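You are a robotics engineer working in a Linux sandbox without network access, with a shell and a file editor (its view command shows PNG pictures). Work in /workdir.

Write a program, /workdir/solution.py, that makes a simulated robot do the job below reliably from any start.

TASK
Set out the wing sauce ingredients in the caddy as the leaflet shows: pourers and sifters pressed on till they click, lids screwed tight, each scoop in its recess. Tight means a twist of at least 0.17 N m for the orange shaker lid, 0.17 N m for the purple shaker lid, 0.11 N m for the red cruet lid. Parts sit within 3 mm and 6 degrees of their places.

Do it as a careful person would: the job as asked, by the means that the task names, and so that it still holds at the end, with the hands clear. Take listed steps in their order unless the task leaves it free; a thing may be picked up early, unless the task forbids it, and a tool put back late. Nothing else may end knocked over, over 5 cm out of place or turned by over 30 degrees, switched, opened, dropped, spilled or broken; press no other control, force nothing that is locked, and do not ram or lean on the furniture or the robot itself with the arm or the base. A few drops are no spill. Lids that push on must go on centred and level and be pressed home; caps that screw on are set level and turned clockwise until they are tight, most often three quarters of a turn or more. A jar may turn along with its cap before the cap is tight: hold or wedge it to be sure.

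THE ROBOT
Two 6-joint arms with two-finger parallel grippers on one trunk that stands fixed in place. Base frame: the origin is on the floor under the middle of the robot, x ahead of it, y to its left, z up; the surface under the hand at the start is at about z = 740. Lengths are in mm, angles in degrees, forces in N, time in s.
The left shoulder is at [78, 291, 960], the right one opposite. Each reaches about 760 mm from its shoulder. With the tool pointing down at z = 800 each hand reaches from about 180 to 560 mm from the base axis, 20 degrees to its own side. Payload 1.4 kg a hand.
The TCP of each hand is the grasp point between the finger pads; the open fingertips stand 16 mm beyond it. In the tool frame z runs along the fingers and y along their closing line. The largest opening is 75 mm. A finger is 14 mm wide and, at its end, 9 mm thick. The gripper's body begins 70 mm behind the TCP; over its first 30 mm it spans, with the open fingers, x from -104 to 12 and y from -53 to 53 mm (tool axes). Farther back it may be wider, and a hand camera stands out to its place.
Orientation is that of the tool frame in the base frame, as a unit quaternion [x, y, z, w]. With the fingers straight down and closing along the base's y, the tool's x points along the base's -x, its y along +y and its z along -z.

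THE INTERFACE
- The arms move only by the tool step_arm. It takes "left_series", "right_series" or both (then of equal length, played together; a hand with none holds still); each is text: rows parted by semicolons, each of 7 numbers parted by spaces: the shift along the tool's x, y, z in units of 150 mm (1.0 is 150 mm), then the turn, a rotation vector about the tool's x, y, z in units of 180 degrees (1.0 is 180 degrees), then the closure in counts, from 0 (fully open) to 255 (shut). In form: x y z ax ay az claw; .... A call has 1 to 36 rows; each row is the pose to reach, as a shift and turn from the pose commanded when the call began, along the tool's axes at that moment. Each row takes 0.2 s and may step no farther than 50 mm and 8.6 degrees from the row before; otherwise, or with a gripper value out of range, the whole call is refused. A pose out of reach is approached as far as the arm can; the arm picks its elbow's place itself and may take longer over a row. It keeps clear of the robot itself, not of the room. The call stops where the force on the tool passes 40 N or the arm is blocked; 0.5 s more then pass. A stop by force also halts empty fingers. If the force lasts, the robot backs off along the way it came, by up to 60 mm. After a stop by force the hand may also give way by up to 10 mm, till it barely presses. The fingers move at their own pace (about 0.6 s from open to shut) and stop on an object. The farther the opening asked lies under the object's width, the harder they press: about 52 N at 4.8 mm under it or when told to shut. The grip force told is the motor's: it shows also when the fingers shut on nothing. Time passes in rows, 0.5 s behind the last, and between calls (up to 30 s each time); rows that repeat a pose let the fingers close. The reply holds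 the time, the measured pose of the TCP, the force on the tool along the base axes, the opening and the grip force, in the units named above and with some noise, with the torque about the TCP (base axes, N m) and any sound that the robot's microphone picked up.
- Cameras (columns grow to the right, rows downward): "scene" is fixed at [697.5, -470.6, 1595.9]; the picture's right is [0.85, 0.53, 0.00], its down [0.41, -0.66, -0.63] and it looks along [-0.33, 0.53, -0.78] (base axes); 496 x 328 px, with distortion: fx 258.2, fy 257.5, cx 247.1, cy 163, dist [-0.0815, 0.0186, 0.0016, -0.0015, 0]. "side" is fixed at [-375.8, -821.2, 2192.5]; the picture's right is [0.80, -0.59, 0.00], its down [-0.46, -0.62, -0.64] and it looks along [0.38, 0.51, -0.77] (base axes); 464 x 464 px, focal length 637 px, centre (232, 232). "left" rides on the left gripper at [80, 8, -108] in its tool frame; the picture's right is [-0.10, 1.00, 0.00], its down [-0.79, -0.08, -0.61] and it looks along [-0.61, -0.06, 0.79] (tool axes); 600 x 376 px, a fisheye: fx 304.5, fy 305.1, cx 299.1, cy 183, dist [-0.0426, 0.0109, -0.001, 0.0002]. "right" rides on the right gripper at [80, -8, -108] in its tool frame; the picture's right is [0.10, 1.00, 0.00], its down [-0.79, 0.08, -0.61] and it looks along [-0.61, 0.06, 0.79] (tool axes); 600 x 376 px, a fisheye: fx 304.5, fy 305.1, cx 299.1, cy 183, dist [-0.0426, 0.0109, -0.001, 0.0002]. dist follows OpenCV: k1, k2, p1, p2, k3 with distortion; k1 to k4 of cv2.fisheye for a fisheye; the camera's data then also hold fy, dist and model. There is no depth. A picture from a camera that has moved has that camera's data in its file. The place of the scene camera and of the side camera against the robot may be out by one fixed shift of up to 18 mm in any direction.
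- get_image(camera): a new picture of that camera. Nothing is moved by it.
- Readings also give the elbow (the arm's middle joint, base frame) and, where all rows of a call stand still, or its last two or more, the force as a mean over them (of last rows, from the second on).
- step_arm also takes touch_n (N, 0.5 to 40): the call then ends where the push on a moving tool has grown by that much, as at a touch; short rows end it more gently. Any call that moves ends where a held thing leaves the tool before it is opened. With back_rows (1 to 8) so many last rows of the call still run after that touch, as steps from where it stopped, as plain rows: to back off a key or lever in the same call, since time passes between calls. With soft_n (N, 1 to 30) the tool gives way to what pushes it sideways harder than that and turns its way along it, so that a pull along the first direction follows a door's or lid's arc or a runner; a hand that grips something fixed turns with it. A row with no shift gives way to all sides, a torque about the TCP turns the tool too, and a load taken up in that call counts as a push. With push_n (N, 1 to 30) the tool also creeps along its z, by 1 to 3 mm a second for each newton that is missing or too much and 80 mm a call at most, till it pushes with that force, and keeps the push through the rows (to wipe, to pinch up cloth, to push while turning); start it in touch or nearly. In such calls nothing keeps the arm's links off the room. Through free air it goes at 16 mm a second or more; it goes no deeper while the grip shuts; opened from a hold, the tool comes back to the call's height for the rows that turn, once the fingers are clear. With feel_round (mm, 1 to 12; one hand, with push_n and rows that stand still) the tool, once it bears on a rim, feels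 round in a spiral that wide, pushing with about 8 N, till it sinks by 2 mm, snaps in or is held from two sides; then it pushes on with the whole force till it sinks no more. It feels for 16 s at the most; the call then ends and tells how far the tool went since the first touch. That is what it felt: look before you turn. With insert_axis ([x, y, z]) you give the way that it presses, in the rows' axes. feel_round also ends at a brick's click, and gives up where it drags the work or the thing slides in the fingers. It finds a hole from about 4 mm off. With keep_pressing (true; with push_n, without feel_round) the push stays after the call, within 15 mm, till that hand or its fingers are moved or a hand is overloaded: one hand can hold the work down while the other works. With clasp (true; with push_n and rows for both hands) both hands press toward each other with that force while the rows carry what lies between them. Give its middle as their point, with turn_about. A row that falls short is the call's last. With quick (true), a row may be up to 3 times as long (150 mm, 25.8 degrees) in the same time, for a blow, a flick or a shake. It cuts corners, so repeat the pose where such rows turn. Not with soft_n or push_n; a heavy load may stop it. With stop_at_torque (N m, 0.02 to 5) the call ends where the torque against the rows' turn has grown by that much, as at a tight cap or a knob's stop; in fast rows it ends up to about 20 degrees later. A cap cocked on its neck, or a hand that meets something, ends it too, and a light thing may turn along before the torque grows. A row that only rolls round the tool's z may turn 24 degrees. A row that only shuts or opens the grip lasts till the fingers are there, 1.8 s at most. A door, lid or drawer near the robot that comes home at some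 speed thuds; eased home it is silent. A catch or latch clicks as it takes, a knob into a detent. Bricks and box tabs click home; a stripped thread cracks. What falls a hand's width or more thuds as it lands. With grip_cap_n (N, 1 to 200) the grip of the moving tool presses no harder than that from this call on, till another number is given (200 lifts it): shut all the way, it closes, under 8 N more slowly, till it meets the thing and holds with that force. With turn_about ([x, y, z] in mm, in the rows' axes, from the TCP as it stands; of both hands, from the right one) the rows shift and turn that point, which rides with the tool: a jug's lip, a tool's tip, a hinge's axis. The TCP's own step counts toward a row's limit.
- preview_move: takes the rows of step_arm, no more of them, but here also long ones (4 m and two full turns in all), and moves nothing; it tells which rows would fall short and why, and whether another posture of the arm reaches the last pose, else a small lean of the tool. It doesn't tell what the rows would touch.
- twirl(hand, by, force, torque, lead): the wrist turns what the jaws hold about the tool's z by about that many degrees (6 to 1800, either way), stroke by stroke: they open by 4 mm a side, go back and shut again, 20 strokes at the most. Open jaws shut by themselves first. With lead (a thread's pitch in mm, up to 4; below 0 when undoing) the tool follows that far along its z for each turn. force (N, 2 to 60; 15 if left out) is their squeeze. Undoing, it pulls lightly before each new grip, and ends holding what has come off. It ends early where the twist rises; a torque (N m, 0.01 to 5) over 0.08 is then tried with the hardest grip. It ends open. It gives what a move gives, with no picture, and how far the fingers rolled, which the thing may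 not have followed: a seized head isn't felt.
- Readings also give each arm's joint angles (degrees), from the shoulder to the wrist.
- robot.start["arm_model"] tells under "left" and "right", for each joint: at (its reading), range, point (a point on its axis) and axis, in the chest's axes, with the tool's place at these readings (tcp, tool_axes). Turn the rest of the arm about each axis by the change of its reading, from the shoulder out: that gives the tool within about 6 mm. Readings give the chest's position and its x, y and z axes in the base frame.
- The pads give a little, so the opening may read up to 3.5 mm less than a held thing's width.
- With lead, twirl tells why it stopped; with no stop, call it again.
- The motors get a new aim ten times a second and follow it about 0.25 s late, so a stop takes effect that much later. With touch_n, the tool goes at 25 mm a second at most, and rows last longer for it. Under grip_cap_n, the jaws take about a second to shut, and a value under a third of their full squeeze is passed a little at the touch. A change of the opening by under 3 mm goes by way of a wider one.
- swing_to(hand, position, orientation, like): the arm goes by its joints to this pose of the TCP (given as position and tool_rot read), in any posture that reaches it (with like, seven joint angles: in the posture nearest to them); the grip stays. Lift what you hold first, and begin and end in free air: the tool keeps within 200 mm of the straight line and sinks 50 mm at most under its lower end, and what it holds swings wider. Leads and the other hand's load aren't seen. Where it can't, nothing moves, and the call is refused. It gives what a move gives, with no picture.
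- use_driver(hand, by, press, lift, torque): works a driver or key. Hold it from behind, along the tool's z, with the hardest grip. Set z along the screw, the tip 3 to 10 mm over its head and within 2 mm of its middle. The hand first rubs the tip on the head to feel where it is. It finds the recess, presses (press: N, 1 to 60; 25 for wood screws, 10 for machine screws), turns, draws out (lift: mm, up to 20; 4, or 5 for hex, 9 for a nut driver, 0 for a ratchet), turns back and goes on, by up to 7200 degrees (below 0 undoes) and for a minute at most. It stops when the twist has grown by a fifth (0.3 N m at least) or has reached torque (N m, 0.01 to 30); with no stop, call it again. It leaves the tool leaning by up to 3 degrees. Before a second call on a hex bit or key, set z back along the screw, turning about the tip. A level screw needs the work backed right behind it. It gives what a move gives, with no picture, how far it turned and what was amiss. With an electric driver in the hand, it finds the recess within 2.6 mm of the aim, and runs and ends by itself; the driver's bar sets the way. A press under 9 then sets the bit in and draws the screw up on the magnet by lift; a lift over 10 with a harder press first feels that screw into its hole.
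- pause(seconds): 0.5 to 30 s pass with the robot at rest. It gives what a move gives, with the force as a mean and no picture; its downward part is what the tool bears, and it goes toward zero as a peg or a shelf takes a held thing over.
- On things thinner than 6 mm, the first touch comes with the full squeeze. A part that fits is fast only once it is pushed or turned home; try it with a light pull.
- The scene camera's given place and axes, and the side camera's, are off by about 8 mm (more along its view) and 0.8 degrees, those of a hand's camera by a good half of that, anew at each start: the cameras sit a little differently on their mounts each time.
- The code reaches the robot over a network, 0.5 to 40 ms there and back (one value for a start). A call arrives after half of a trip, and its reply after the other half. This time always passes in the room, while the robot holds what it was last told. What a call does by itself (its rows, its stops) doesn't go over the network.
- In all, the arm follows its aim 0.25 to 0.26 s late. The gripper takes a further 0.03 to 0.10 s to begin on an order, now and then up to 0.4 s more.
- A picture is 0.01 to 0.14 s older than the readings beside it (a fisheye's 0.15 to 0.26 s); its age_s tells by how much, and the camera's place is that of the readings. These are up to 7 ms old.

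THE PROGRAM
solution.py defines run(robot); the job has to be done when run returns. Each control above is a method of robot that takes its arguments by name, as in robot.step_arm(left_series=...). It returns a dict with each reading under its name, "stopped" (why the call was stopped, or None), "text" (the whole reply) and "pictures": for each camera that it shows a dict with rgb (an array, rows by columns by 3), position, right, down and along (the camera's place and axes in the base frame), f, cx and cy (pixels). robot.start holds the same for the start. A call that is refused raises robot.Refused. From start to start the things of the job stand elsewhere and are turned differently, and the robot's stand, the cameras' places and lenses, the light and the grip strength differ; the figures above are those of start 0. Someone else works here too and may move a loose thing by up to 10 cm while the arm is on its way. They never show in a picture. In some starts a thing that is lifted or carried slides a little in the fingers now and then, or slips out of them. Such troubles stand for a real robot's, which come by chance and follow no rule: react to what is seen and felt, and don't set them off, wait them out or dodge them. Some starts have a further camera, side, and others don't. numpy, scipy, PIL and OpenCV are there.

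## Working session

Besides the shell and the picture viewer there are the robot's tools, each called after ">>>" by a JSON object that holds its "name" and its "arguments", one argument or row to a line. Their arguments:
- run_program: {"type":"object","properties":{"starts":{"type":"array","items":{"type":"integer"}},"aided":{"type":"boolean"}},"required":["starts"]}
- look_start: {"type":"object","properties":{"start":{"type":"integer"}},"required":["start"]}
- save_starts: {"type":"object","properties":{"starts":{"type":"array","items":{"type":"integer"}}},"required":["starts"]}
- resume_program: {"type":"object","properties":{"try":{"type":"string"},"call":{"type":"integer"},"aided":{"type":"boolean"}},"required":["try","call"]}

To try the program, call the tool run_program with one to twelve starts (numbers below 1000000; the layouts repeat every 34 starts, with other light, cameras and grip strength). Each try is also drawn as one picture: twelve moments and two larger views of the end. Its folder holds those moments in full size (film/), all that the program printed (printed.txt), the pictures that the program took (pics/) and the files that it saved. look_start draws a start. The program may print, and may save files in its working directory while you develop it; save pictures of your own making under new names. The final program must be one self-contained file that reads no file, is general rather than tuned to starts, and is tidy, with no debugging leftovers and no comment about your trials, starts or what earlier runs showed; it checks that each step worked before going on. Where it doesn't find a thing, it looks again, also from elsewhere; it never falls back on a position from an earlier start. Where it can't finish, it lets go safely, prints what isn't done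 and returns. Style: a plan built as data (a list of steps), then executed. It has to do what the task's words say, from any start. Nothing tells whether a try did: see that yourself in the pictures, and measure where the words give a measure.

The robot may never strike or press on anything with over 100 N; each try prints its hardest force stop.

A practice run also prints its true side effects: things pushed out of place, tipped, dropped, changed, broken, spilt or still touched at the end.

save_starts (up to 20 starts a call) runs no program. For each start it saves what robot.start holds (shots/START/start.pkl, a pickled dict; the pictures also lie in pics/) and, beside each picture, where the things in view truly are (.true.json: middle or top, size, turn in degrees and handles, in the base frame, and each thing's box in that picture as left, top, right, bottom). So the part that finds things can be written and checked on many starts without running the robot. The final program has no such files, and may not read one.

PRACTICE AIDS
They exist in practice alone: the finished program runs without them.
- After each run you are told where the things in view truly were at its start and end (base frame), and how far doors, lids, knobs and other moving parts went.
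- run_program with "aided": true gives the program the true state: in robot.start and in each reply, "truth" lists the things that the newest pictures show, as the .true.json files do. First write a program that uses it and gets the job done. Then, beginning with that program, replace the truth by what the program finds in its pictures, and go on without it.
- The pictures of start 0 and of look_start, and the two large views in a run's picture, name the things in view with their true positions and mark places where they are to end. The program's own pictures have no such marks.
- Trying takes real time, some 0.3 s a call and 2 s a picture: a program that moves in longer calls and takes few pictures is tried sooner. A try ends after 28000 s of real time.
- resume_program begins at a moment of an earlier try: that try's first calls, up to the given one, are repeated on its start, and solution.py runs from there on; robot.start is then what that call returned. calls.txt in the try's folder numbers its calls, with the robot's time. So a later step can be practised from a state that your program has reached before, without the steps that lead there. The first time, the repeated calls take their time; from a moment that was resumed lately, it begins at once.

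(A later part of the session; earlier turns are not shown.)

View /workdir/runs/003_start4/pics/000_left.png

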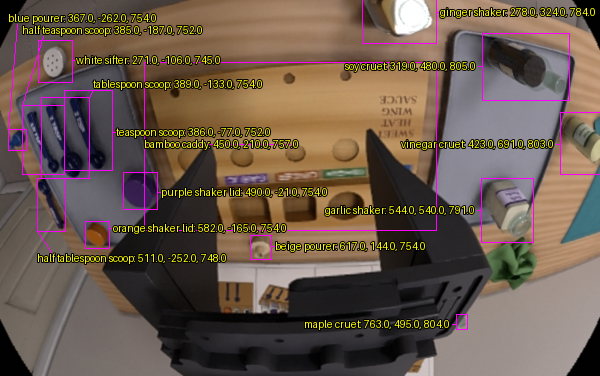

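>>> {"name": "run_program", "arguments": {
  "starts": [0],
  "aided": true
}}

```text
start 0: the program ran to its end; ended at 5 s after 14 calls; force stops 0; side effects: none; picture: runs/004_start0/film.png
truly, at the start (base frame, mm): bamboo caddy middle [380.0, 159.0, 757.0], turned -91.0 degrees; soy cruet middle [434.0, 489.0, 805.0], turned -63.0 degrees; vinegar cruet middle [303.0, 439.0, 807.0], turned 92.0 degrees; ginger shaker middle [295.0, 616.0, 784.0], turned 0.0 degrees; garlic shaker middle [614.0, 501.0, 787.0], turned -62.0 degrees; maple cruet middle [528.0, 499.0, 808.0], turned 59.0 degrees; half tablespoon scoop middle [345.0, -57.0, 752.0], turned -99.0 degrees; half teaspoon scoop middle [402.0, -312.0, 748.0], turned -61.0 degrees; teaspoon scoop middle [264.0, -183.0, 752.0], turned -73.0 degrees; tablespoon scoop middle [220.0, -35.0, 750.0], turned -180.0 degrees; blue pourer middle [277.0, -313.0, 754.0], turned 118.0 degrees; beige pourer middle [528.0, -92.0, 758.0], turned 131.0 degrees; yellow sifter middle [528.0, -316.0, 745.0], turned -118.0 degrees; orange shaker lid middle [540.0, 106.0, 750.0], turned 82.0 degrees; white sifter middle [455.0, -72.0, 749.0], turned -90.0 degrees; purple shaker lid middle [620.0, -169.0, 750.0], turned -39.0 degrees
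truly, at the end (base frame, mm): bamboo caddy middle [380.0, 159.0, 757.0], turned -91.0 degrees; soy cruet middle [434.0, 489.0, 805.0], turned -63.0 degrees; vinegar cruet middle [303.0, 439.0, 807.0], turned 92.0 degrees; ginger shaker middle [295.0, 616.0, 784.0], turned 0.0 degrees; garlic shaker middle [614.0, 501.0, 787.0], turned -62.0 degrees; maple cruet middle [528.0, 499.0, 808.0], turned 59.0 degrees; half tablespoon scoop middle [345.0, -57.0, 752.0], turned -99.0 degrees; half teaspoon scoop middle [402.0, -312.0, 748.0], turned -61.0 degrees; teaspoon scoop middle [264.0, -183.0, 752.0], turned -73.0 degrees; tablespoon scoop middle [220.0, -35.0, 750.0], turned -180.0 degrees; blue pourer middle [277.0, -313.0, 754.0], turned 118.0 degrees; beige pourer middle [528.0, -92.0, 758.0], turned 131.0 degrees; yellow sifter middle [528.0, -316.0, 745.0], turned -118.0 degrees; orange shaker lid middle [540.0, 106.0, 750.0], turned 82.0 degrees; white sifter middle [455.0, -72.0, 749.0], turned -90.0 degrees; purple shaker lid middle [620.0, -169.0, 750.0], turned -39.0 degrees
[-0.001, 0.976, -0.001, 0.218]
left_contact_force: [-2.5, -0.3, -2.5]
left_moment: [0.04, -0.04, 0.03]
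left_width: 75.0
left_grasp_force: 0.1
left_joint angles: [6.0, 44.2, 0.0, 40.6, 70.2, 92.6, 5.7]
left_elbow: [263.8, 278.2, 1149.4]
right_position: [264.9, -63.7, 963.4]
right_tool_rot: [-0.002, 1.0, 0.004, -0.001]
right_contact_force: [0.2, 0.5, -0.8]
right_moment: [0.01, 0.01, -0.01]
right_width: 75.0
right_grasp_force: 0.0
right_joint angles: [43.4, 15.5, 0.0, 90.7, 73.6, 89.7, 43.2]
right_elbow: [124.3, -236.2, 1213.8]
chest position: [-0.1, -0.0, 960.1]
chest axes: [[1.0, 0.0, 0.0], [0.0, 1.0, 0.0], [0.0, 0.0, 1.0]]
1.198594570159912
refused it found no way there; nothing moved
1.0091147422790527
refused it found no way there; nothing moved
1.0146267414093018
refused it found no way there; nothing moved
1.088568925857544
dt 0.68 {'stopped': None, 'text': '', 'clock': 4.5, 'left_position': [561.5, 249.5, 1000.6], 'left_tool_rot': [-0.002, 0.975, 0.0, 0.221], 'left_contact_force': [-0.4, 0.5, -0.2], 'left_mean force': [-0.76, 0.1, -0.41], 'left_moment': [0.02, -0.03, 0.02], 'left_width': 75.0, 'left_grasp_force': 0.1, 'left_joint angles': [6.1, 44.1, 0.0, 39.5, 71.0, 92.6, 5.7], 'left_elbow': [261.0, 280.8, 1147.2], 'right_position': [264.8, -63.6, 963.4], 'right_tool_rot': [-0.002, 1.0, 0.004, -0.001], 'right_contact_force': [-0.2, 0.2, 0.1], 'right_mean force': [-0.18, -0.2, -0.15], 'right_moment': [-0.02, 0.0, 0.0], 'right_width': 75.0, 'right_grasp_force': 0.1, 'right_joint angles': [43.4, 15.5, 0.0, 90.7, 73.6, 89.7, 43.2], 'right_elbow': [124.3, -236.2, 1213.8], 'chest position': [-0.1, -0.0, 960.1], 'chest axes': [[1.0, 0.0, 0.0], [0.0, 1.0, 0.0], [0.0, 0.0, 1.0]], 'truth': '', 'pictures': []}
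clock: 4.5
left_position: [561.5, 249.5, 1000.6]
left_tool_rot: [-0.002, 0.975, 0.0, 0.221]
left_contact_force: [-0.4, 0.5, -0.2]
left_mean force: [-0.76, 0.1, -0.41]
left_moment: [0.02, -0.03, 0.02]
left_width: 75.0
left_grasp_force: 0.1
left_joint angles: [6.1, 44.1, 0.0, 39.5, 71.0, 92.6, 5.7]
left_elbow: [261.0, 280.8, 1147.2]
right_position: [264.8, -63.6, 963.4]
right_tool_rot: [-0.002, 1.0, 0.004, -0.001]
right_contact_force: [-0.2, 0.2, 0.1]
right_mean force: [-0.18, -0.2, -0.15]
right_moment: [-0.02, 0.0, 0.0]
right_width: 75.0
right_grasp_force: 0.1
right_joint angles: [43.4, 15.5, 0.0, 90.7, 73.6, 89.7, 43.2]
right_elbow: [124.3, -236.2, 1213.8]
chest position: [-0.1, -0.0, 960.1]
chest axes: [[1.0, 0.0, 0.0], [0.0, 1.0, 0.0], [0.0, 0.0, 1.0]]
```

```bash
cd /workdir; ls -R runs/004_start0; cat runs/004_start0/calls.txt | cut -c1-200; grep -v '^\(left\|right\|chest\|clock\)' runs/004_start0/printed.txt | cut -c1-900
```

```text
runs/004_start0:
calls.txt
film
film.png
pics
printed.txt
solution.py

runs/004_start0/film:
00_0s.png
01_0s.png
02_0s.png
03_0s.png
04_0s.png
05_0s.png
06_5s.png
07_5s.png
08_5s.png
09_5s.png
10_5s.png
11_5s.png

runs/004_start0/pics:
000_left.json
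000_left.png
000_right.json
000_right.png
000_scene.json
000_scene.png
000_side.json
000_side.png
002_left.json
002_left.png
005_left.json
005_left.png
007_left.json
007_left.png
009_left.json
009_left.png
011_left.json
011_left.png
013_left.json
013_left.png
1 0.8 s step_arm
2 0.8 s get_image
3 0.8 s preview_move
4 1.9 s swing_to
5 1.9 s get_image
6 2.9 s swing_to
7 2.9 s get_image
8 2.9 s get_image
9 3.0 s get_image
10 3.0 s get_image
11 4.5 s pause
/workdir/runs/004_start0 ['.link', 'solution.py', 'printed.txt', 'pics'] True 3.13.15 (main, Aug  5 2026, 12:25:43) [GCC 15.3.0] 2
['Refused', 'start']
[{'name': 'bamboo caddy', 'centre': [380.0, 159.0, 757.0], 'size': [324.0, 220.0, 34.0], 'yaw': -91.0, 'tilt': 0, 'foot_top_z': [740.0, 774.0]}, {'name': 'soy cruet', 'centre': [434.0, 489.0, 805.0], 'size': [41.0, 41.0, 122.0], 'yaw': -63.0, 'tilt': 0, 'foot_top_z': [744.0, 866.0]}, {'name': 'vinegar cruet', 'centre': [303.0, 439.0, 807.0], 'size': [46.0, 46.0, 126.0], 'yaw': 92.0, 'tilt': 0, 'foot_top_z': [744.0, 870.0]}, {'name': 'ginger shaker', 'centre': [295.0, 616.0, 784.0], 'size': [42.0, 42.0, 88.0], 'yaw': 0.0, 'tilt': 0, 'foot_top_z': [740.0, 828.0]}, {'name': 'garlic shaker', 'centre': [614.0, 501.0, 787.0], 'size': [51.0, 51.0, 94.0], 'yaw': -62.0, 'tilt': 0, 'foot_top_z': [740.0, 834.0]}, {'name': 'maple cruet', 'centre': [528.0, 499.0, 808.0], 'size': [45.0, 45.0, 128.0], 'yaw': 59.0, 'tilt': 0, 'foot_top_z': [744.0, 872.0]}, {'name': 'half tablespoon scoop', 'centre': [34
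dt 0.44 {'stopped': None, 'text': '', 'clock': 0.8, 'left_position': [286.8, 170.2, 1011.1], 'left_tool_rot': [0.002, 0.998, -0.004, 0.065], 'left_contact_force': [0.7, 0.5, -0.2], 'left_moment': [-0.07, -0.01, -0.02], 'left_width': 75.0, 'left_grasp_force': 0.1, 'left_joint angles': [27.4, 0.3, 0.0, 96.4, 76.6, 93.1, 27.0], 'left_elbow': [79.0, 291.3, 1226.5], 'right_position': [264.6, -63.5, 963.4], 'right_tool_rot': [-0.003, 1.0, 0.004, -0.001], 'right_contact_force': [0.6, 0.2, -0.5], 'right_moment': [0.02, -0.01, -0.02], 'right_width': 75.0, 'right_grasp_force': 0.1, 'right_joint angles': [43.5, 15.5, 0.0, 90.7, 73.6, 89.7, 43.2], 'right_elbow': [124.3, -236.2, 1213.8], "left joints allow a turn about the tool's z of": [150.0, -90.0], 'chest position': [-0.1, -0.0, 960.1], 'chest axes': [[1.0, 0.0, 0.0], [0.0, 1.0, 0.0], [0.0, 0.0, 1.0]], 'truth': '', 'pictures': []}
dt 1.61 {'stopped': None, 'text': '', 'taken': '', 'truth': '', 'pictures': ['left']}
taken
dt 0.19 {'stopped': None, 'text': '', 'left hand would fall short': 'row 1 (row 1: joint 4 at its end (1 is at the shoulder); short by 315.0 mm and 0.0 degrees; no clear posture reaches the last pose from here)', 'truth': '', 'pictures': []}
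dt 0.56 {'stopped': None, 'text': '', 'clock': 1.9, 'left_position': [478.7, 249.5, 1050.8], 'left_tool_rot': [-0.001, 0.976, -0.001, 0.218], 'left_contact_force': [-2.0, 0.5, -2.0], 'left_moment': [0.01, -0.02, 0.01], 'left_width': 75.0, 'left_grasp_force': 0.0, 'left_joint angles': [7.4, 22.6, 0.0, 61.9, 70.4, 93.0, 6.8], 'left_elbow': [180.1, 282.6, 1203.6], 'right_position': [264.9, -63.7, 963.4], 'right_tool_rot': [-0.002, 1.0, 0.004, -0.001], 'right_contact_force': [0.1, -0.1, 0.4], 'right_moment': [0.01, 0.01, 0.0], 'right_width': 75.0, 'right_grasp_force': 0.0, 'right_joint angles': [43.4, 15.5, 0.0, 90.7, 73.6, 89.7, 43.2], 'right_elbow': [124.3, -236.2, 1213.8], 'chest position': [-0.1, -0.0, 960.1], 'chest axes': [[1.0, 0.0, 0.0], [0.0, 1.0, 0.0], [0.0, 0.0, 1.0]], 'truth': '', 'pictures': []}
1.2961018085479736
dt 0.52 {'stopped': None, 'text': '', 'clock': 2.9, 'left_position': [562.2, 250.1, 995.1], 'left_tool_rot': [-0.001, 0.976, -0.001, 0.218], 'left_contact_force': [-2.5, -0.3, -2.5], 'left_moment': [0.04, -0.04, 0.03], 'left_width': 75.0, 'left_grasp_force': 0.1, 'left_joint angles': [6.0, 44.2, 0.0, 40.6, 70.2, 92.6, 5.7], 'left_elbow': [263.8, 278.2, 1149.4], 'right_position': [264.9, -63.7, 963.4], 'right_tool_rot': [-0.002, 1.0, 0.004, -0.001], 'right_contact_force': [0.2, 0.5, -0.8], 'right_moment': [0.01, 0.01, -0.01], 'right_width': 75.0, 'right_grasp_force': 0.0, 'right_joint angles': [43.4, 15.5, 0.0, 90.7, 73.6, 89.7, 43.2], 'right_elbow': [124.3, -236.2, 1213.8], 'chest position': [-0.1, -0.0, 960.1], 'chest axes': [[1.0, 0.0, 0.0], [0.0, 1.0, 0.0], [0.0, 0.0, 1.0]], 'truth': '', 'pictures': []}
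1.198594570159912
refused it found no way there; nothing moved
1.0091147422790527
refused it found no way there; nothing moved
1.0146267414093018
refused it found no way there; nothing moved
1.088568925857544
dt 0.68 {'stopped': None, 'text': '', 'clock': 4.5, 'left_position': [561.5, 249.5, 1000.6], 'left_tool_rot': [-0.002, 0.975, 0.0, 0.221], 'left_contact_force': [-0.4, 0.5, -0.2], 'left_mean force': [-0.76, 0.1, -0.41], 'left_moment': [0.02, -0.03, 0.02], 'left_width': 75.0, 'left_grasp_force': 0.1, 'left_joint angles': [6.1, 44.1, 0.0, 39.5, 71.0, 92.6, 5.7], 'left_elbow': [261.0, 280.8, 1147.2], 'right_position': [264.8, -63.6, 963.4], 'right_tool_rot': [-0.002, 1.0, 0.004, -0.001], 'right_contact_force': [-0.2, 0.2, 0.1], 'right_mean force': [-0.18, -0.2, -0.15], 'right_moment': [-0.02, 0.0, 0.0], 'right_width': 75.0, 'right_grasp_force': 0.1, 'right_joint angles': [43.4, 15.5, 0.0, 90.7, 73.6, 89.7, 43.2], 'right_elbow': [124.3, -236.2, 1213.8], 'chest position': [-0.1, -0.0, 960.1], 'chest axes': [[1.0, 0.0, 0.0], [0.0, 1.0, 0.0], [0.0, 0.0, 1.0]], 'truth': '', 'pictures': []}
```

```bash
cd /workdir; python3 - <<'E'
import cv2,numpy as np
a=[cv2.imread(f'runs/004_start0/pics/{n}_left.png')[::-1,::-1] for n in('005','007')]
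cv2.imwrite('view/a.png',cv2.resize(np.vstack([x[80:] for x in a]),None,fx=2.5,fy=2.5,interpolation=cv2.INTER_CUBIC))
im=cv2.imread('shots/3/pics/000_side.png')[0:140,155:355]
cv2.imwrite('view/b.png',cv2.resize(im,None,fx=7,fy=7,interpolation=cv2.INTER_CUBIC))
E
```

```text
(no output)
```

View /workdir/view/a.png

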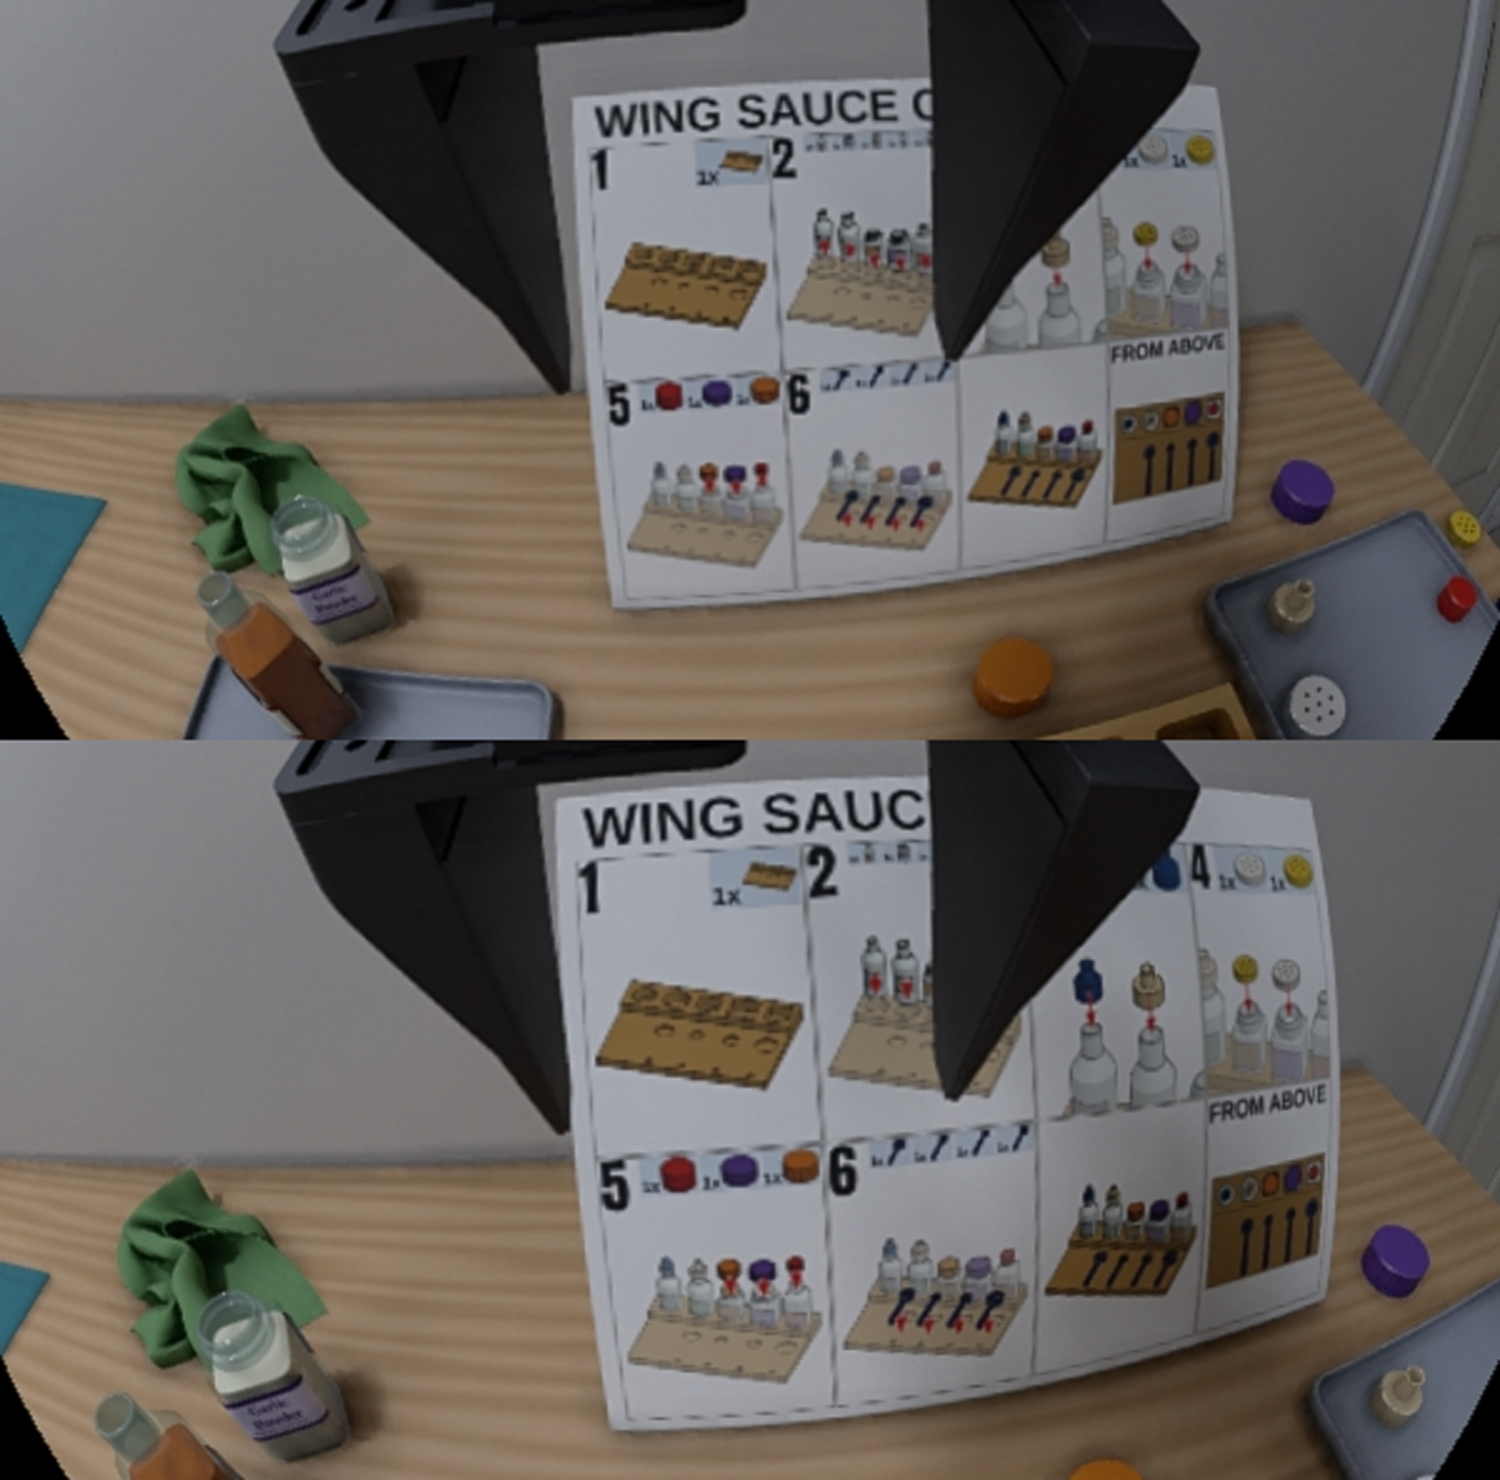

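```bash
cd /workdir; mkdir -p dev
cat > dev/base.py <<'E'
import numpy as np, pickle, time, cv2
from scipy.spatial.transform import Rotation as Rot
np.set_printoptions(precision=2,suppress=True,linewidth=170)
SIDE={'left':1.0,'right':-1.0}
def rx(a):
    c,s=np.cos(np.radians(a)),np.sin(np.radians(a)); return np.array([[1,0,0],[0,c,-s],[0,s,c]])
def ry(a):
    c,s=np.cos(np.radians(a)),np.sin(np.radians(a)); return np.array([[c,0,s],[0,1,0],[-s,0,c]])
def rz(a):
    c,s=np.cos(np.radians(a)),np.sin(np.radians(a)); return np.array([[c,-s,0],[s,c,0],[0,0,1]])
def pose(R=np.eye(3),p=(0,0,0)):
    T=np.eye(4); T[:3,:3]=R; T[:3,3]=p; return T
def inv(T): return pose(T[:3,:3].T,-T[:3,:3].T@T[:3,3])
def rotvec(R): return np.degrees(cv2.Rodrigues(np.ascontiguousarray(R))[0].ravel())
def turn(v): return cv2.Rodrigues(np.radians(np.array(v,float)))[0]
def apply(T,P): return np.asarray(P,float)@T[:3,:3].T+T[:3,3]
DOWN=np.diag([-1.,1,-1])
LO=np.array([-148,-88,2,-88,2,-118.]); HI=np.array([173,118,175,88,178,118.])
def fk(h,q,chain=False):
    s=SIDE[h]; R=rz(-s*q[0]); p=np.array([60,300*s,960.])+R@[20,0,0]; P=[p]
    R=R@ry(q[1]); p=p+R@[0,0,264]; P.append(p)
    R=R@ry(q[2]-90); p=p+R@[245,0,60]; P.append(p)
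    R=R@ry(q[3]-90); p=p+R@[0,0,-74]; P.append(p)
    R=R@rx(s*(q[4]-90))@rz(s*q[5]); p=p+R@[-44,0,-166.3]
    T=pose(R@DOWN,p)
    return (T,P) if chain else T
def ik(h,T):
    s=SIDE[h]; W=apply(T,[-44,0,-166.3])-[60,300*s,960]
    a=np.degrees(np.arctan2(W[1],W[0])); M=rz(-a)@T[:3,:3]@DOWN
    b=-np.degrees(np.arcsin(np.clip(M[1,2],-1,1))); pit=np.degrees(np.arctan2(M[0,2],M[2,2])); c=np.degrees(np.arctan2(M[1,0],M[1,1]))
    r=np.hypot(W[0],W[1])-20+74*np.sin(np.radians(pit)); z=W[2]+74*np.cos(np.radians(pit))
    L=np.hypot(245,60); d=np.hypot(r,z); k=(d*d-264**2-L*L)/(2*264*L)
    if abs(k)>1: return None
    e=np.arccos(k); q2=np.degrees(np.arctan2(r,z)-np.arctan2(L*np.sin(e),264+L*np.cos(e)))
    q4=np.degrees(e+np.arctan2(60,245))
    return np.array([-s*a,q2,q4,pit+180-q2-q4,90+s*b,s*c])
def ok(q,m=2): return q is not None and (q>LO+m).all() and (q<HI-m).all()
def tool(p,heading=0,tilt=0,roll=0):
    return pose(rz(heading)@ry(-tilt)@rz(roll)@DOWN,p)
def radial(h,p): return np.degrees(np.arctan2(p[1]-300*SIDE[h],p[0]-60))
def read(r,h): return pose(Rot.from_quat(r[h+'_tool_rot']).as_matrix(),r[h+'_position'])
def joints(r,h): return np.array(r[h+'_joint angles'])[[0,1,3,4,5,6]]
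def cam_pose(p):
    R=np.array([p['right'],p['down'],p['along']],float).T; u,_,v=np.linalg.svd(R); return pose(u@v,p['position'])
def project(p,X):
    X=np.asarray(X,float); x,y,z=X[...,0],X[...,1],X[...,2]
    if p.get('model')=='fisheye':
        r=np.hypot(x,y)+1e-9; t=np.arctan2(r,z); k=p['dist']; t2=t*t
        d=t*(1+t2*(k[0]+t2*(k[1]+t2*(k[2]+t2*k[3]))))/r; u,v=x*d,y*d
    else:
        u,v=x/z,y/z
        if 'dist' in p:
            k=p['dist']; r2=u*u+v*v; g=1+r2*(k[0]+r2*(k[1]+r2*k[4]))
            u,v=u*g+2*k[2]*u*v+k[3]*(r2+2*u*u),v*g+k[2]*(r2+2*v*v)+2*k[3]*u*v
    return np.stack([p['f']*u+p['cx'],p.get('fy',p['f'])*v+p['cy']],-1)
def rays(p,uv):
    uv=np.asarray(uv,float); u=(uv[...,0]-p['cx'])/p['f']; v=(uv[...,1]-p['cy'])/p['fy']; d=np.hypot(u,v)+1e-9; t=d.copy(); k=p['dist']
    for _ in range(8): t2=t*t; t=d/(1+t2*(k[0]+t2*(k[1]+t2*(k[2]+t2*k[3]))))
    return np.stack([u/d*np.sin(t),v/d*np.sin(t),np.cos(t)],-1)
class Bot:
    def __init__(s,robot):
        s.robot=robot; s.r=robot.start; s.cmd={h:read(s.r,h) for h in SIDE}; s.grip={h:0 for h in SIDE}; s.log=[]; s.pics=[]; s.truth=robot.start.get('truth')
    def call(s,name,**k):
        r=getattr(s.robot,name)(**k)
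        if 'clock' in r: s.r=r
        s.log.append((name,k,{a:b for a,b in r.items() if a not in('pictures','left','right','scene','side')},{h:s.cmd[h].copy() for h in SIDE}))
        if r.get('stopped'): print('STOP',name,r['stopped'])
        return r
    def rows(s,h,Ts,grip=None,**k):
        if grip is not None: s.grip[h]=grip
        for i in range(0,len(Ts),36):
            A=inv(s.cmd[h]); out=[]
            for T in Ts[i:i+36]:
                D=A@T; out.append(' '.join('%.5f'%v for v in [*D[:3,3]/150,*rotvec(D[:3,:3])/180])+' %d'%s.grip[h])
            s.cmd[h]=T.copy()
            r=s.call('step_arm',**{h+'_series':'; '.join(out)},**k)
            if r['stopped']: s.cmd[h]=read(r,h); break
        return r
    def line(s,h,T,step=30,hold=0,grip=None,ang=7,**k):
        A=s.cmd[h]; w=rotvec(A[:3,:3].T@T[:3,:3]); d=T[:3,3]-A[:3,3]
        n=int(max(np.linalg.norm(d)/step,np.linalg.norm(w)/ang))+1
        return s.rows(h,[pose(A[:3,:3]@turn(w*i/n),A[:3,3]+d*i/n) for i in range(1,n+1)]+[T]*hold,grip,**k)
    def joint(s,h,T,hold=0,grip=None):
        a,b=ik(h,s.cmd[h]),ik(h,T)
        if not ok(b): print('unreachable',T[:3,3],b); return None
        n=1
        while True:
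            Ts=[fk(h,a+(b-a)*i/n) for i in range(n+1)]
            if all(np.linalg.norm(x[:3,3]-y[:3,3])<42 and np.linalg.norm(rotvec(x[:3,:3].T@y[:3,:3]))<7.5 for x,y in zip(Ts,Ts[1:])): break
            n+=1
        return s.rows(h,Ts[1:]+[T]*hold,grip)
    def look(s,c,tag=''):
        r=s.call('get_image',camera=c); p=dict(r['pictures'][c]); p.update(cam=c,tag=tag,r={a:b for a,b in s.r.items() if a not in('pictures','left','right','scene','side','truth','arm_model')},truth=r.get('truth'),cmd={h:s.cmd[h].copy() for h in SIDE}); s.pics.append(p); return p
    def save(s):
        pickle.dump(dict(log=s.log,pics=s.pics,truth=s.truth),open('log.pkl','wb'))
def cam_mount(h):
    return pose(np.array([[-0.1*SIDE[h],0.995,0],[-0.7876,-0.079*SIDE[h],-0.611],[-0.608,-0.061*SIDE[h],0.7916]]).T,[80,8*SIDE[h],-108])
def aim(h,at,dist,heading=None,tilt=0,roll=0,off=20):
    """tool pose whose camera sees `at` at `dist`, `off` degrees from the tool's z"""
    heading=radial(h,at) if heading is None else heading
    T=tool([0,0,0],heading,tilt,roll); v=np.array([80,8*SIDE[h],-108])+dist*np.array([-np.sin(np.radians(off)),0,np.cos(np.radians(off))])
    T[:3,3]=np.array(at)-T[:3,:3]@v; return T
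E
python3 - <<'E'
import sys; sys.path.insert(0,'/workdir/dev')
from base import *
for s in (0,3,9):
    st=pickle.load(open(f'/workdir/shots/{s}/start.pkl','rb'))
    for h in SIDE:
        T=read(st,h); q=joints(st,h); print(q,ik(h,T),(inv(T)@fk(h,q))[:3,3]); np.set_printoptions(precision=4); print((inv(T)@cam_pose(st['pictures'][h]))[:3].ravel())
rng=np.random.default_rng(0)
for h in SIDE:
  for i in range(3):
    q=np.array([20,40,70,30,90,0])+rng.uniform(-30,30,6); print(np.abs(ik(h,fk(h,q))-q).max())
E
cat > solution.py <<'E'
import sys; sys.path.insert(0,'/workdir/dev')
from base import *
def run(robot):
    b=Bot(robot); rng=np.random.default_rng(1)
    T={t['name']:t for t in b.truth}; c=np.array(T['bamboo caddy']['centre']); c[2]=750
    park={h:tool([60+250*np.cos(1.0),SIDE[h]*(300+250*np.sin(1.0)),1000],SIDE[h]*57) for h in SIDE}
    for h,o in(('left','right'),('right','left')):
        b.joint(o,park[o])
        n=0
        while n<30:
            at=c+[rng.uniform(-70,70),rng.uniform(-110,110),0]
            P=aim(h,at,rng.uniform(200,400),radial(h,at)+rng.uniform(-40,40),rng.uniform(-20,35),rng.uniform(-1,1)*(90 if n%2 else 20),rng.uniform(12,25))
            if not ok(ik(h,P),5) or P[2,3]<(900 if P[1,3]>280 else 840) or P[0,3]>500: continue
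            if min(apply(P,[[100,0,-108],[-104,60,-70],[-104,-60,-70]])[:,2])<910 or apply(P,[-104,0,-70])[0]>590: continue
            qa,qb=ik(h,b.cmd[h]),ik(h,P)
            if min(fk(h,qa+(qb-qa)*t)[2,3] for t in np.linspace(0,1,9))<840: continue
            b.joint(h,P,hold=3); b.look(h); n+=1
    b.save()
E
```

```text
[25.5  6.3 90.9 82.6 89.7 25.4] [25.5   6.31 90.89 82.65 89.69 25.39] [-0.16 -0.03  0.01]
[  -0.0984   -0.7877   -0.6082   80.2182    0.9951   -0.0779   -0.0601    8.689    -0.       -0.6111    0.7915 -108.4546]
[43.4 15.5 90.7 73.6 89.7 43.2] [43.3981 15.527  90.6778 73.6429 89.6712 43.1694] [-0.1087  0.0248 -0.0128]
[   0.0967   -0.7881   -0.6079   80.4473    0.9953    0.0759    0.06     -7.1281   -0.0011   -0.6108    0.7918 -108.385 ]
[42.7 14.2 86.5 79.  90.1 42.6] [42.6866 14.261  86.5433 79.0271 90.1552 42.5717] [-0.0274 -0.3601 -0.4839]
[  -0.0971   -0.7866   -0.6098   79.0826    0.9953   -0.0765   -0.0598    7.7414    0.0004   -0.6127    0.7903 -108.4172]
[-40.6   3.6  97.5  78.4  90.6 -40.5] [-40.6386   3.6295  97.4918  78.4314  90.5222 -40.526 ] [-0.0428 -0.0867 -0.1132]
[   0.0975   -0.7866   -0.6097   79.4865    0.9952    0.0777    0.0588   -7.4629    0.0011   -0.6125    0.7905 -108.6192]
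[ 7.3  1.6 99.5 79.  89.7  7.3] [ 7.2495  1.5368 99.5873 78.9462 89.6445  7.2493] [-0.1484 -0.1052 -0.1145]
[  -0.0978   -0.7869   -0.6093   79.3175    0.9952   -0.0779   -0.0591    7.5475   -0.0009   -0.6122    0.7907 -108.6888]
[-20.    6.2 102.5  71.1  90.7 -19.9] [-19.9735   6.1788 102.4439  71.1431  90.6464 -19.8602] [ 0.172  -0.2575  0.3124]
[   0.0975   -0.7869   -0.6094   79.2863    0.9952    0.0768    0.0601   -7.5565   -0.0005   -0.6123    0.7906 -108.1181]
6.394884621840902e-14
1.4210854715202004e-14
7.105427357601002e-14
2.0605739337042905e-13
7.105427357601002e-15
8.526512829121202e-14
```

>>> {"name": "run_program", "arguments": {
  "starts": [14],
  "aided": true
}}

```text
start 14: the program ran to its end; ended at 167 s after 122 calls; force stops 0; side effects: none; picture: runs/005_start14/film.png
truly, at the start (base frame, mm): bamboo caddy middle [400.0, 60.0, 757.0], turned -90.0 degrees; soy cruet middle [517.0, 555.0, 801.0], turned 171.0 degrees; vinegar cruet middle [389.0, 522.0, 803.0], turned -14.0 degrees; ginger shaker middle [400.0, 428.0, 788.0], turned -82.0 degrees; garlic shaker middle [698.0, 372.0, 787.0], turned 116.0 degrees; maple cruet middle [471.0, 350.0, 808.0], turned 53.0 degrees; half tablespoon scoop middle [337.0, -173.0, 752.0], turned -90.0 degrees; half teaspoon scoop middle [358.0, -388.0, 751.0], turned -173.0 degrees; teaspoon scoop middle [336.0, -227.0, 752.0], turned -90.0 degrees; tablespoon scoop middle [339.0, -283.0, 754.0], turned -90.0 degrees; blue pourer middle [405.0, -399.0, 754.0], turned -162.0 degrees; beige pourer middle [248.0, -70.0, 754.0], turned -159.0 degrees; yellow sifter middle [482.0, -353.0, 749.0], turned 148.0 degrees; orange shaker lid middle [272.0, -347.0, 754.0], turned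 132.0 degrees; white sifter middle [614.0, -337.0, 745.0], turned 57.0 degrees; purple shaker lid middle [616.0, -239.0, 750.0], turned 175.0 degrees
truly, at the end (base frame, mm): bamboo caddy middle [400.0, 60.0, 757.0], turned -90.0 degrees; soy cruet middle [517.0, 555.0, 801.0], turned 171.0 degrees; vinegar cruet middle [389.0, 522.0, 803.0], turned -14.0 degrees; ginger shaker middle [400.0, 428.0, 788.0], turned -82.0 degrees; garlic shaker middle [698.0, 372.0, 787.0], turned 116.0 degrees; maple cruet middle [471.0, 350.0, 808.0], turned 53.0 degrees; half tablespoon scoop middle [337.0, -173.0, 752.0], turned -90.0 degrees; half teaspoon scoop middle [358.0, -388.0, 751.0], turned -173.0 degrees; teaspoon scoop middle [336.0, -227.0, 752.0], turned -90.0 degrees; tablespoon scoop middle [339.0, -283.0, 754.0], turned -90.0 degrees; blue pourer middle [405.0, -399.0, 754.0], turned -162.0 degrees; beige pourer middle [248.0, -70.0, 754.0], turned -159.0 degrees; yellow sifter middle [482.0, -353.0, 749.0], turned 148.0 degrees; orange shaker lid middle [272.0, -347.0, 754.0], turned 132.0 degrees; white sifter middle [614.0, -337.0, 745.0], turned 57.0 degrees; purple shaker lid middle [616.0, -239.0, 750.0], turned 175.0 degrees
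```

```bash
cd /workdir; cat > tools/mont.py <<'E'
import cv2,numpy as np
def mont(ims,out,cols=3,scale=1,labels=None,bgr=False):
    L=[]
    for i,im in enumerate(ims):
        im=np.ascontiguousarray(im if bgr else im[...,::-1])
        if scale!=1: im=cv2.resize(im,None,fx=scale,fy=scale,interpolation=cv2.INTER_CUBIC if scale>1 else cv2.INTER_AREA)
        cv2.putText(im,str(labels[i] if labels is not None else i),(3,16),0,0.55,(0,255,255),1,cv2.LINE_AA); L.append(im)
    H=max(x.shape[0] for x in L); W=max(x.shape[1] for x in L)
    L=[np.pad(x,((0,H-x.shape[0]),(0,W-x.shape[1]),(0,0))) for x in L]
    while len(L)%cols: L.append(L[0]*0)
    cv2.imwrite(out,np.vstack([np.hstack(L[i:i+cols]) for i in range(0,len(L),cols)]))
E
python3 - <<'E'
import sys; sys.path[:0]=['/workdir/dev','/workdir/tools']
from base import *; from mont import mont
L=pickle.load(open('runs/005_start14/log.pkl','rb'))
for p in L['pics'][::3]:
    h=p['cam']; D=inv(p['cmd'][h])@read(p['r'],h); M=inv(read(p['r'],h))@cam_pose(p)
    print(h,joints(p['r'],h),read(p['r'],h)[:3,3]-p['cmd'][h][:3,3],rotvec(D[:3,:3]),p['r'][h+'_contact_force'],M[:3,3])
idx=[0,1,2,3,4,5,6,30,31]
mont([L['pics'][i]['rgb'] for i in idx],'view/a.png',labels=idx)
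E
```

```text
left [19.6 36.7 85.1 60.6 88.5 30. ] [-0.8   0.31  2.47] [-0.07  0.04 -0.03] [-0.3, 0.6, 0.1] [  78.99    8.08 -108.68]
left [ 22.2  -3.1 113.5  49.1  78.5 -82.5] [-1.82  1.43 -4.01] [ 0.7   0.42 -0.9 ] [-0.3, -0.5, -1.1] [  80.31    8.28 -108.54]
left [ 28.4 -19.9 139.9  32.9  86.5  -2. ] [ 0.06 -0.56  0.22] [-0.01  0.54  0.55] [0.1, 0.1, 0.5] [  79.36    8.74 -107.93]
left [48.2 43.7 67.9 71.1 90.6  0.2] [1.17 1.26 1.87] [0.02 0.09 0.06] [-0.4, 0.9, -0.7] [  79.45    8.89 -108.67]
left [31.5 48.2 64.  65.7 91.  27.9] [-1.16 -0.58  3.84] [ 0.48 -0.23  0.73] [-1.5, 0.6, 0.3] [  78.7     8.18 -108.47]
left [ 25.4  -9.3 127.1  40.7  85.9 -95.7] [-0.67  0.27  0.37] [-0.04  0.07 -0.14] [0.3, -0.1, 0.7] [  80.45    8.41 -108.45]
left [ 15.7 -16.9 139.8  33.9  67.6 -54.6] [-0.82 -0.01 -0.38] [ 0.33  0.4  -0.49] [0.3, -0.2, -0.3] [  79.55    8.79 -108.39]
left [ 43.7  48.2  66.2  55.2  99.7 -25.1] [-0.33 -0.92  1.42] [ 0.16 -0.29 -0.31] [-0.9, 0.3, -0.1] [  79.69    8.87 -108.2 ]
left [ 41.3  52.6  44.   70.4  81.6 -51.4] [ 0.43 -0.94  1.95] [-0.38 -0.16 -0.34] [-1.8, 1.7, -0.6] [  80.2     8.   -108.58]
left [25.8 51.2 56.4 67.8 89.7 17.3] [-0.07 -0.93  1.01] [-0.   -0.43  0.64] [-0.9, 0.1, 0.9] [  79.17    8.25 -108.66]
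right [ 43.5  14.  111.3  39.2  77.5 -53. ] [-0.3  -2.92  2.73] [0.06 0.16 0.17] [-0.1, -0.5, -0.8] [  79.01   -8.51 -108.15]
right [ 48.9  37.3  87.2  32.1  86.1 -78.8] [ 1.59 -2.28 -2.9 ] [-0.36  0.18  0.36] [-0.6, 1.0, -0.5] [  79.29   -8.69 -108.32]
right [ 52.9  49.4  55.3  66.1  87.7 -29.7] [ 0.69 -2.35  1.02] [0.18 0.19 0.46] [-1.1, -0.5, 0.4] [  79.13   -8.39 -108.31]
right [ 45.5  46.5  39.4  78.   83.4 -59.7] [-1.09 -0.15  1.48] [-0.21 -0.3   0.35] [-0.6, -0.9, 0.1] [  79.12   -8.75 -107.95]
right [38.4 14.  99.4 43.7 91.1  8.3] [ 0.45 -0.46 -2.25] [-0.04  0.35  0.16] [-0.3, 0.2, 0.0] [  78.81   -7.54 -108.26]
right [ 35.6  19.9 109.9  23.3  88.4   9. ] [-2.38 -1.3   1.78] [-0.    0.14  0.  ] [-1.0, -0.1, 0.2] [  78.76   -7.48 -108.24]
right [ 25.3   5.4 121.6  27.6  71.2 -21.2] [-1.41  1.41 -0.48] [ 0.19  0.04 -0.26] [-0.4, 0.1, 0.4] [  78.69   -7.78 -107.76]
right [40.8 49.9 52.4 58.2 80.7 50.7] [ 0.28 -0.6   2.81] [ 0.09 -0.02 -0.52] [0.1, 0.2, 1.1] [  79.41   -7.15 -108.16]
right [ 34.7   9.2 101.4  46.1  84.4  -9.8] [-0.16  1.84  0.24] [ 0.41  0.12 -0.21] [0.2, 0.9, 0.5] [  78.41   -8.07 -108.26]
right [ 45.9  27.8 102.7  31.8  90.6  30.7] [ 1.12 -0.8  -1.59] [0.28 0.12 0.47] [0.9, 0.2, 0.4] [  79.     -6.94 -107.97]
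```

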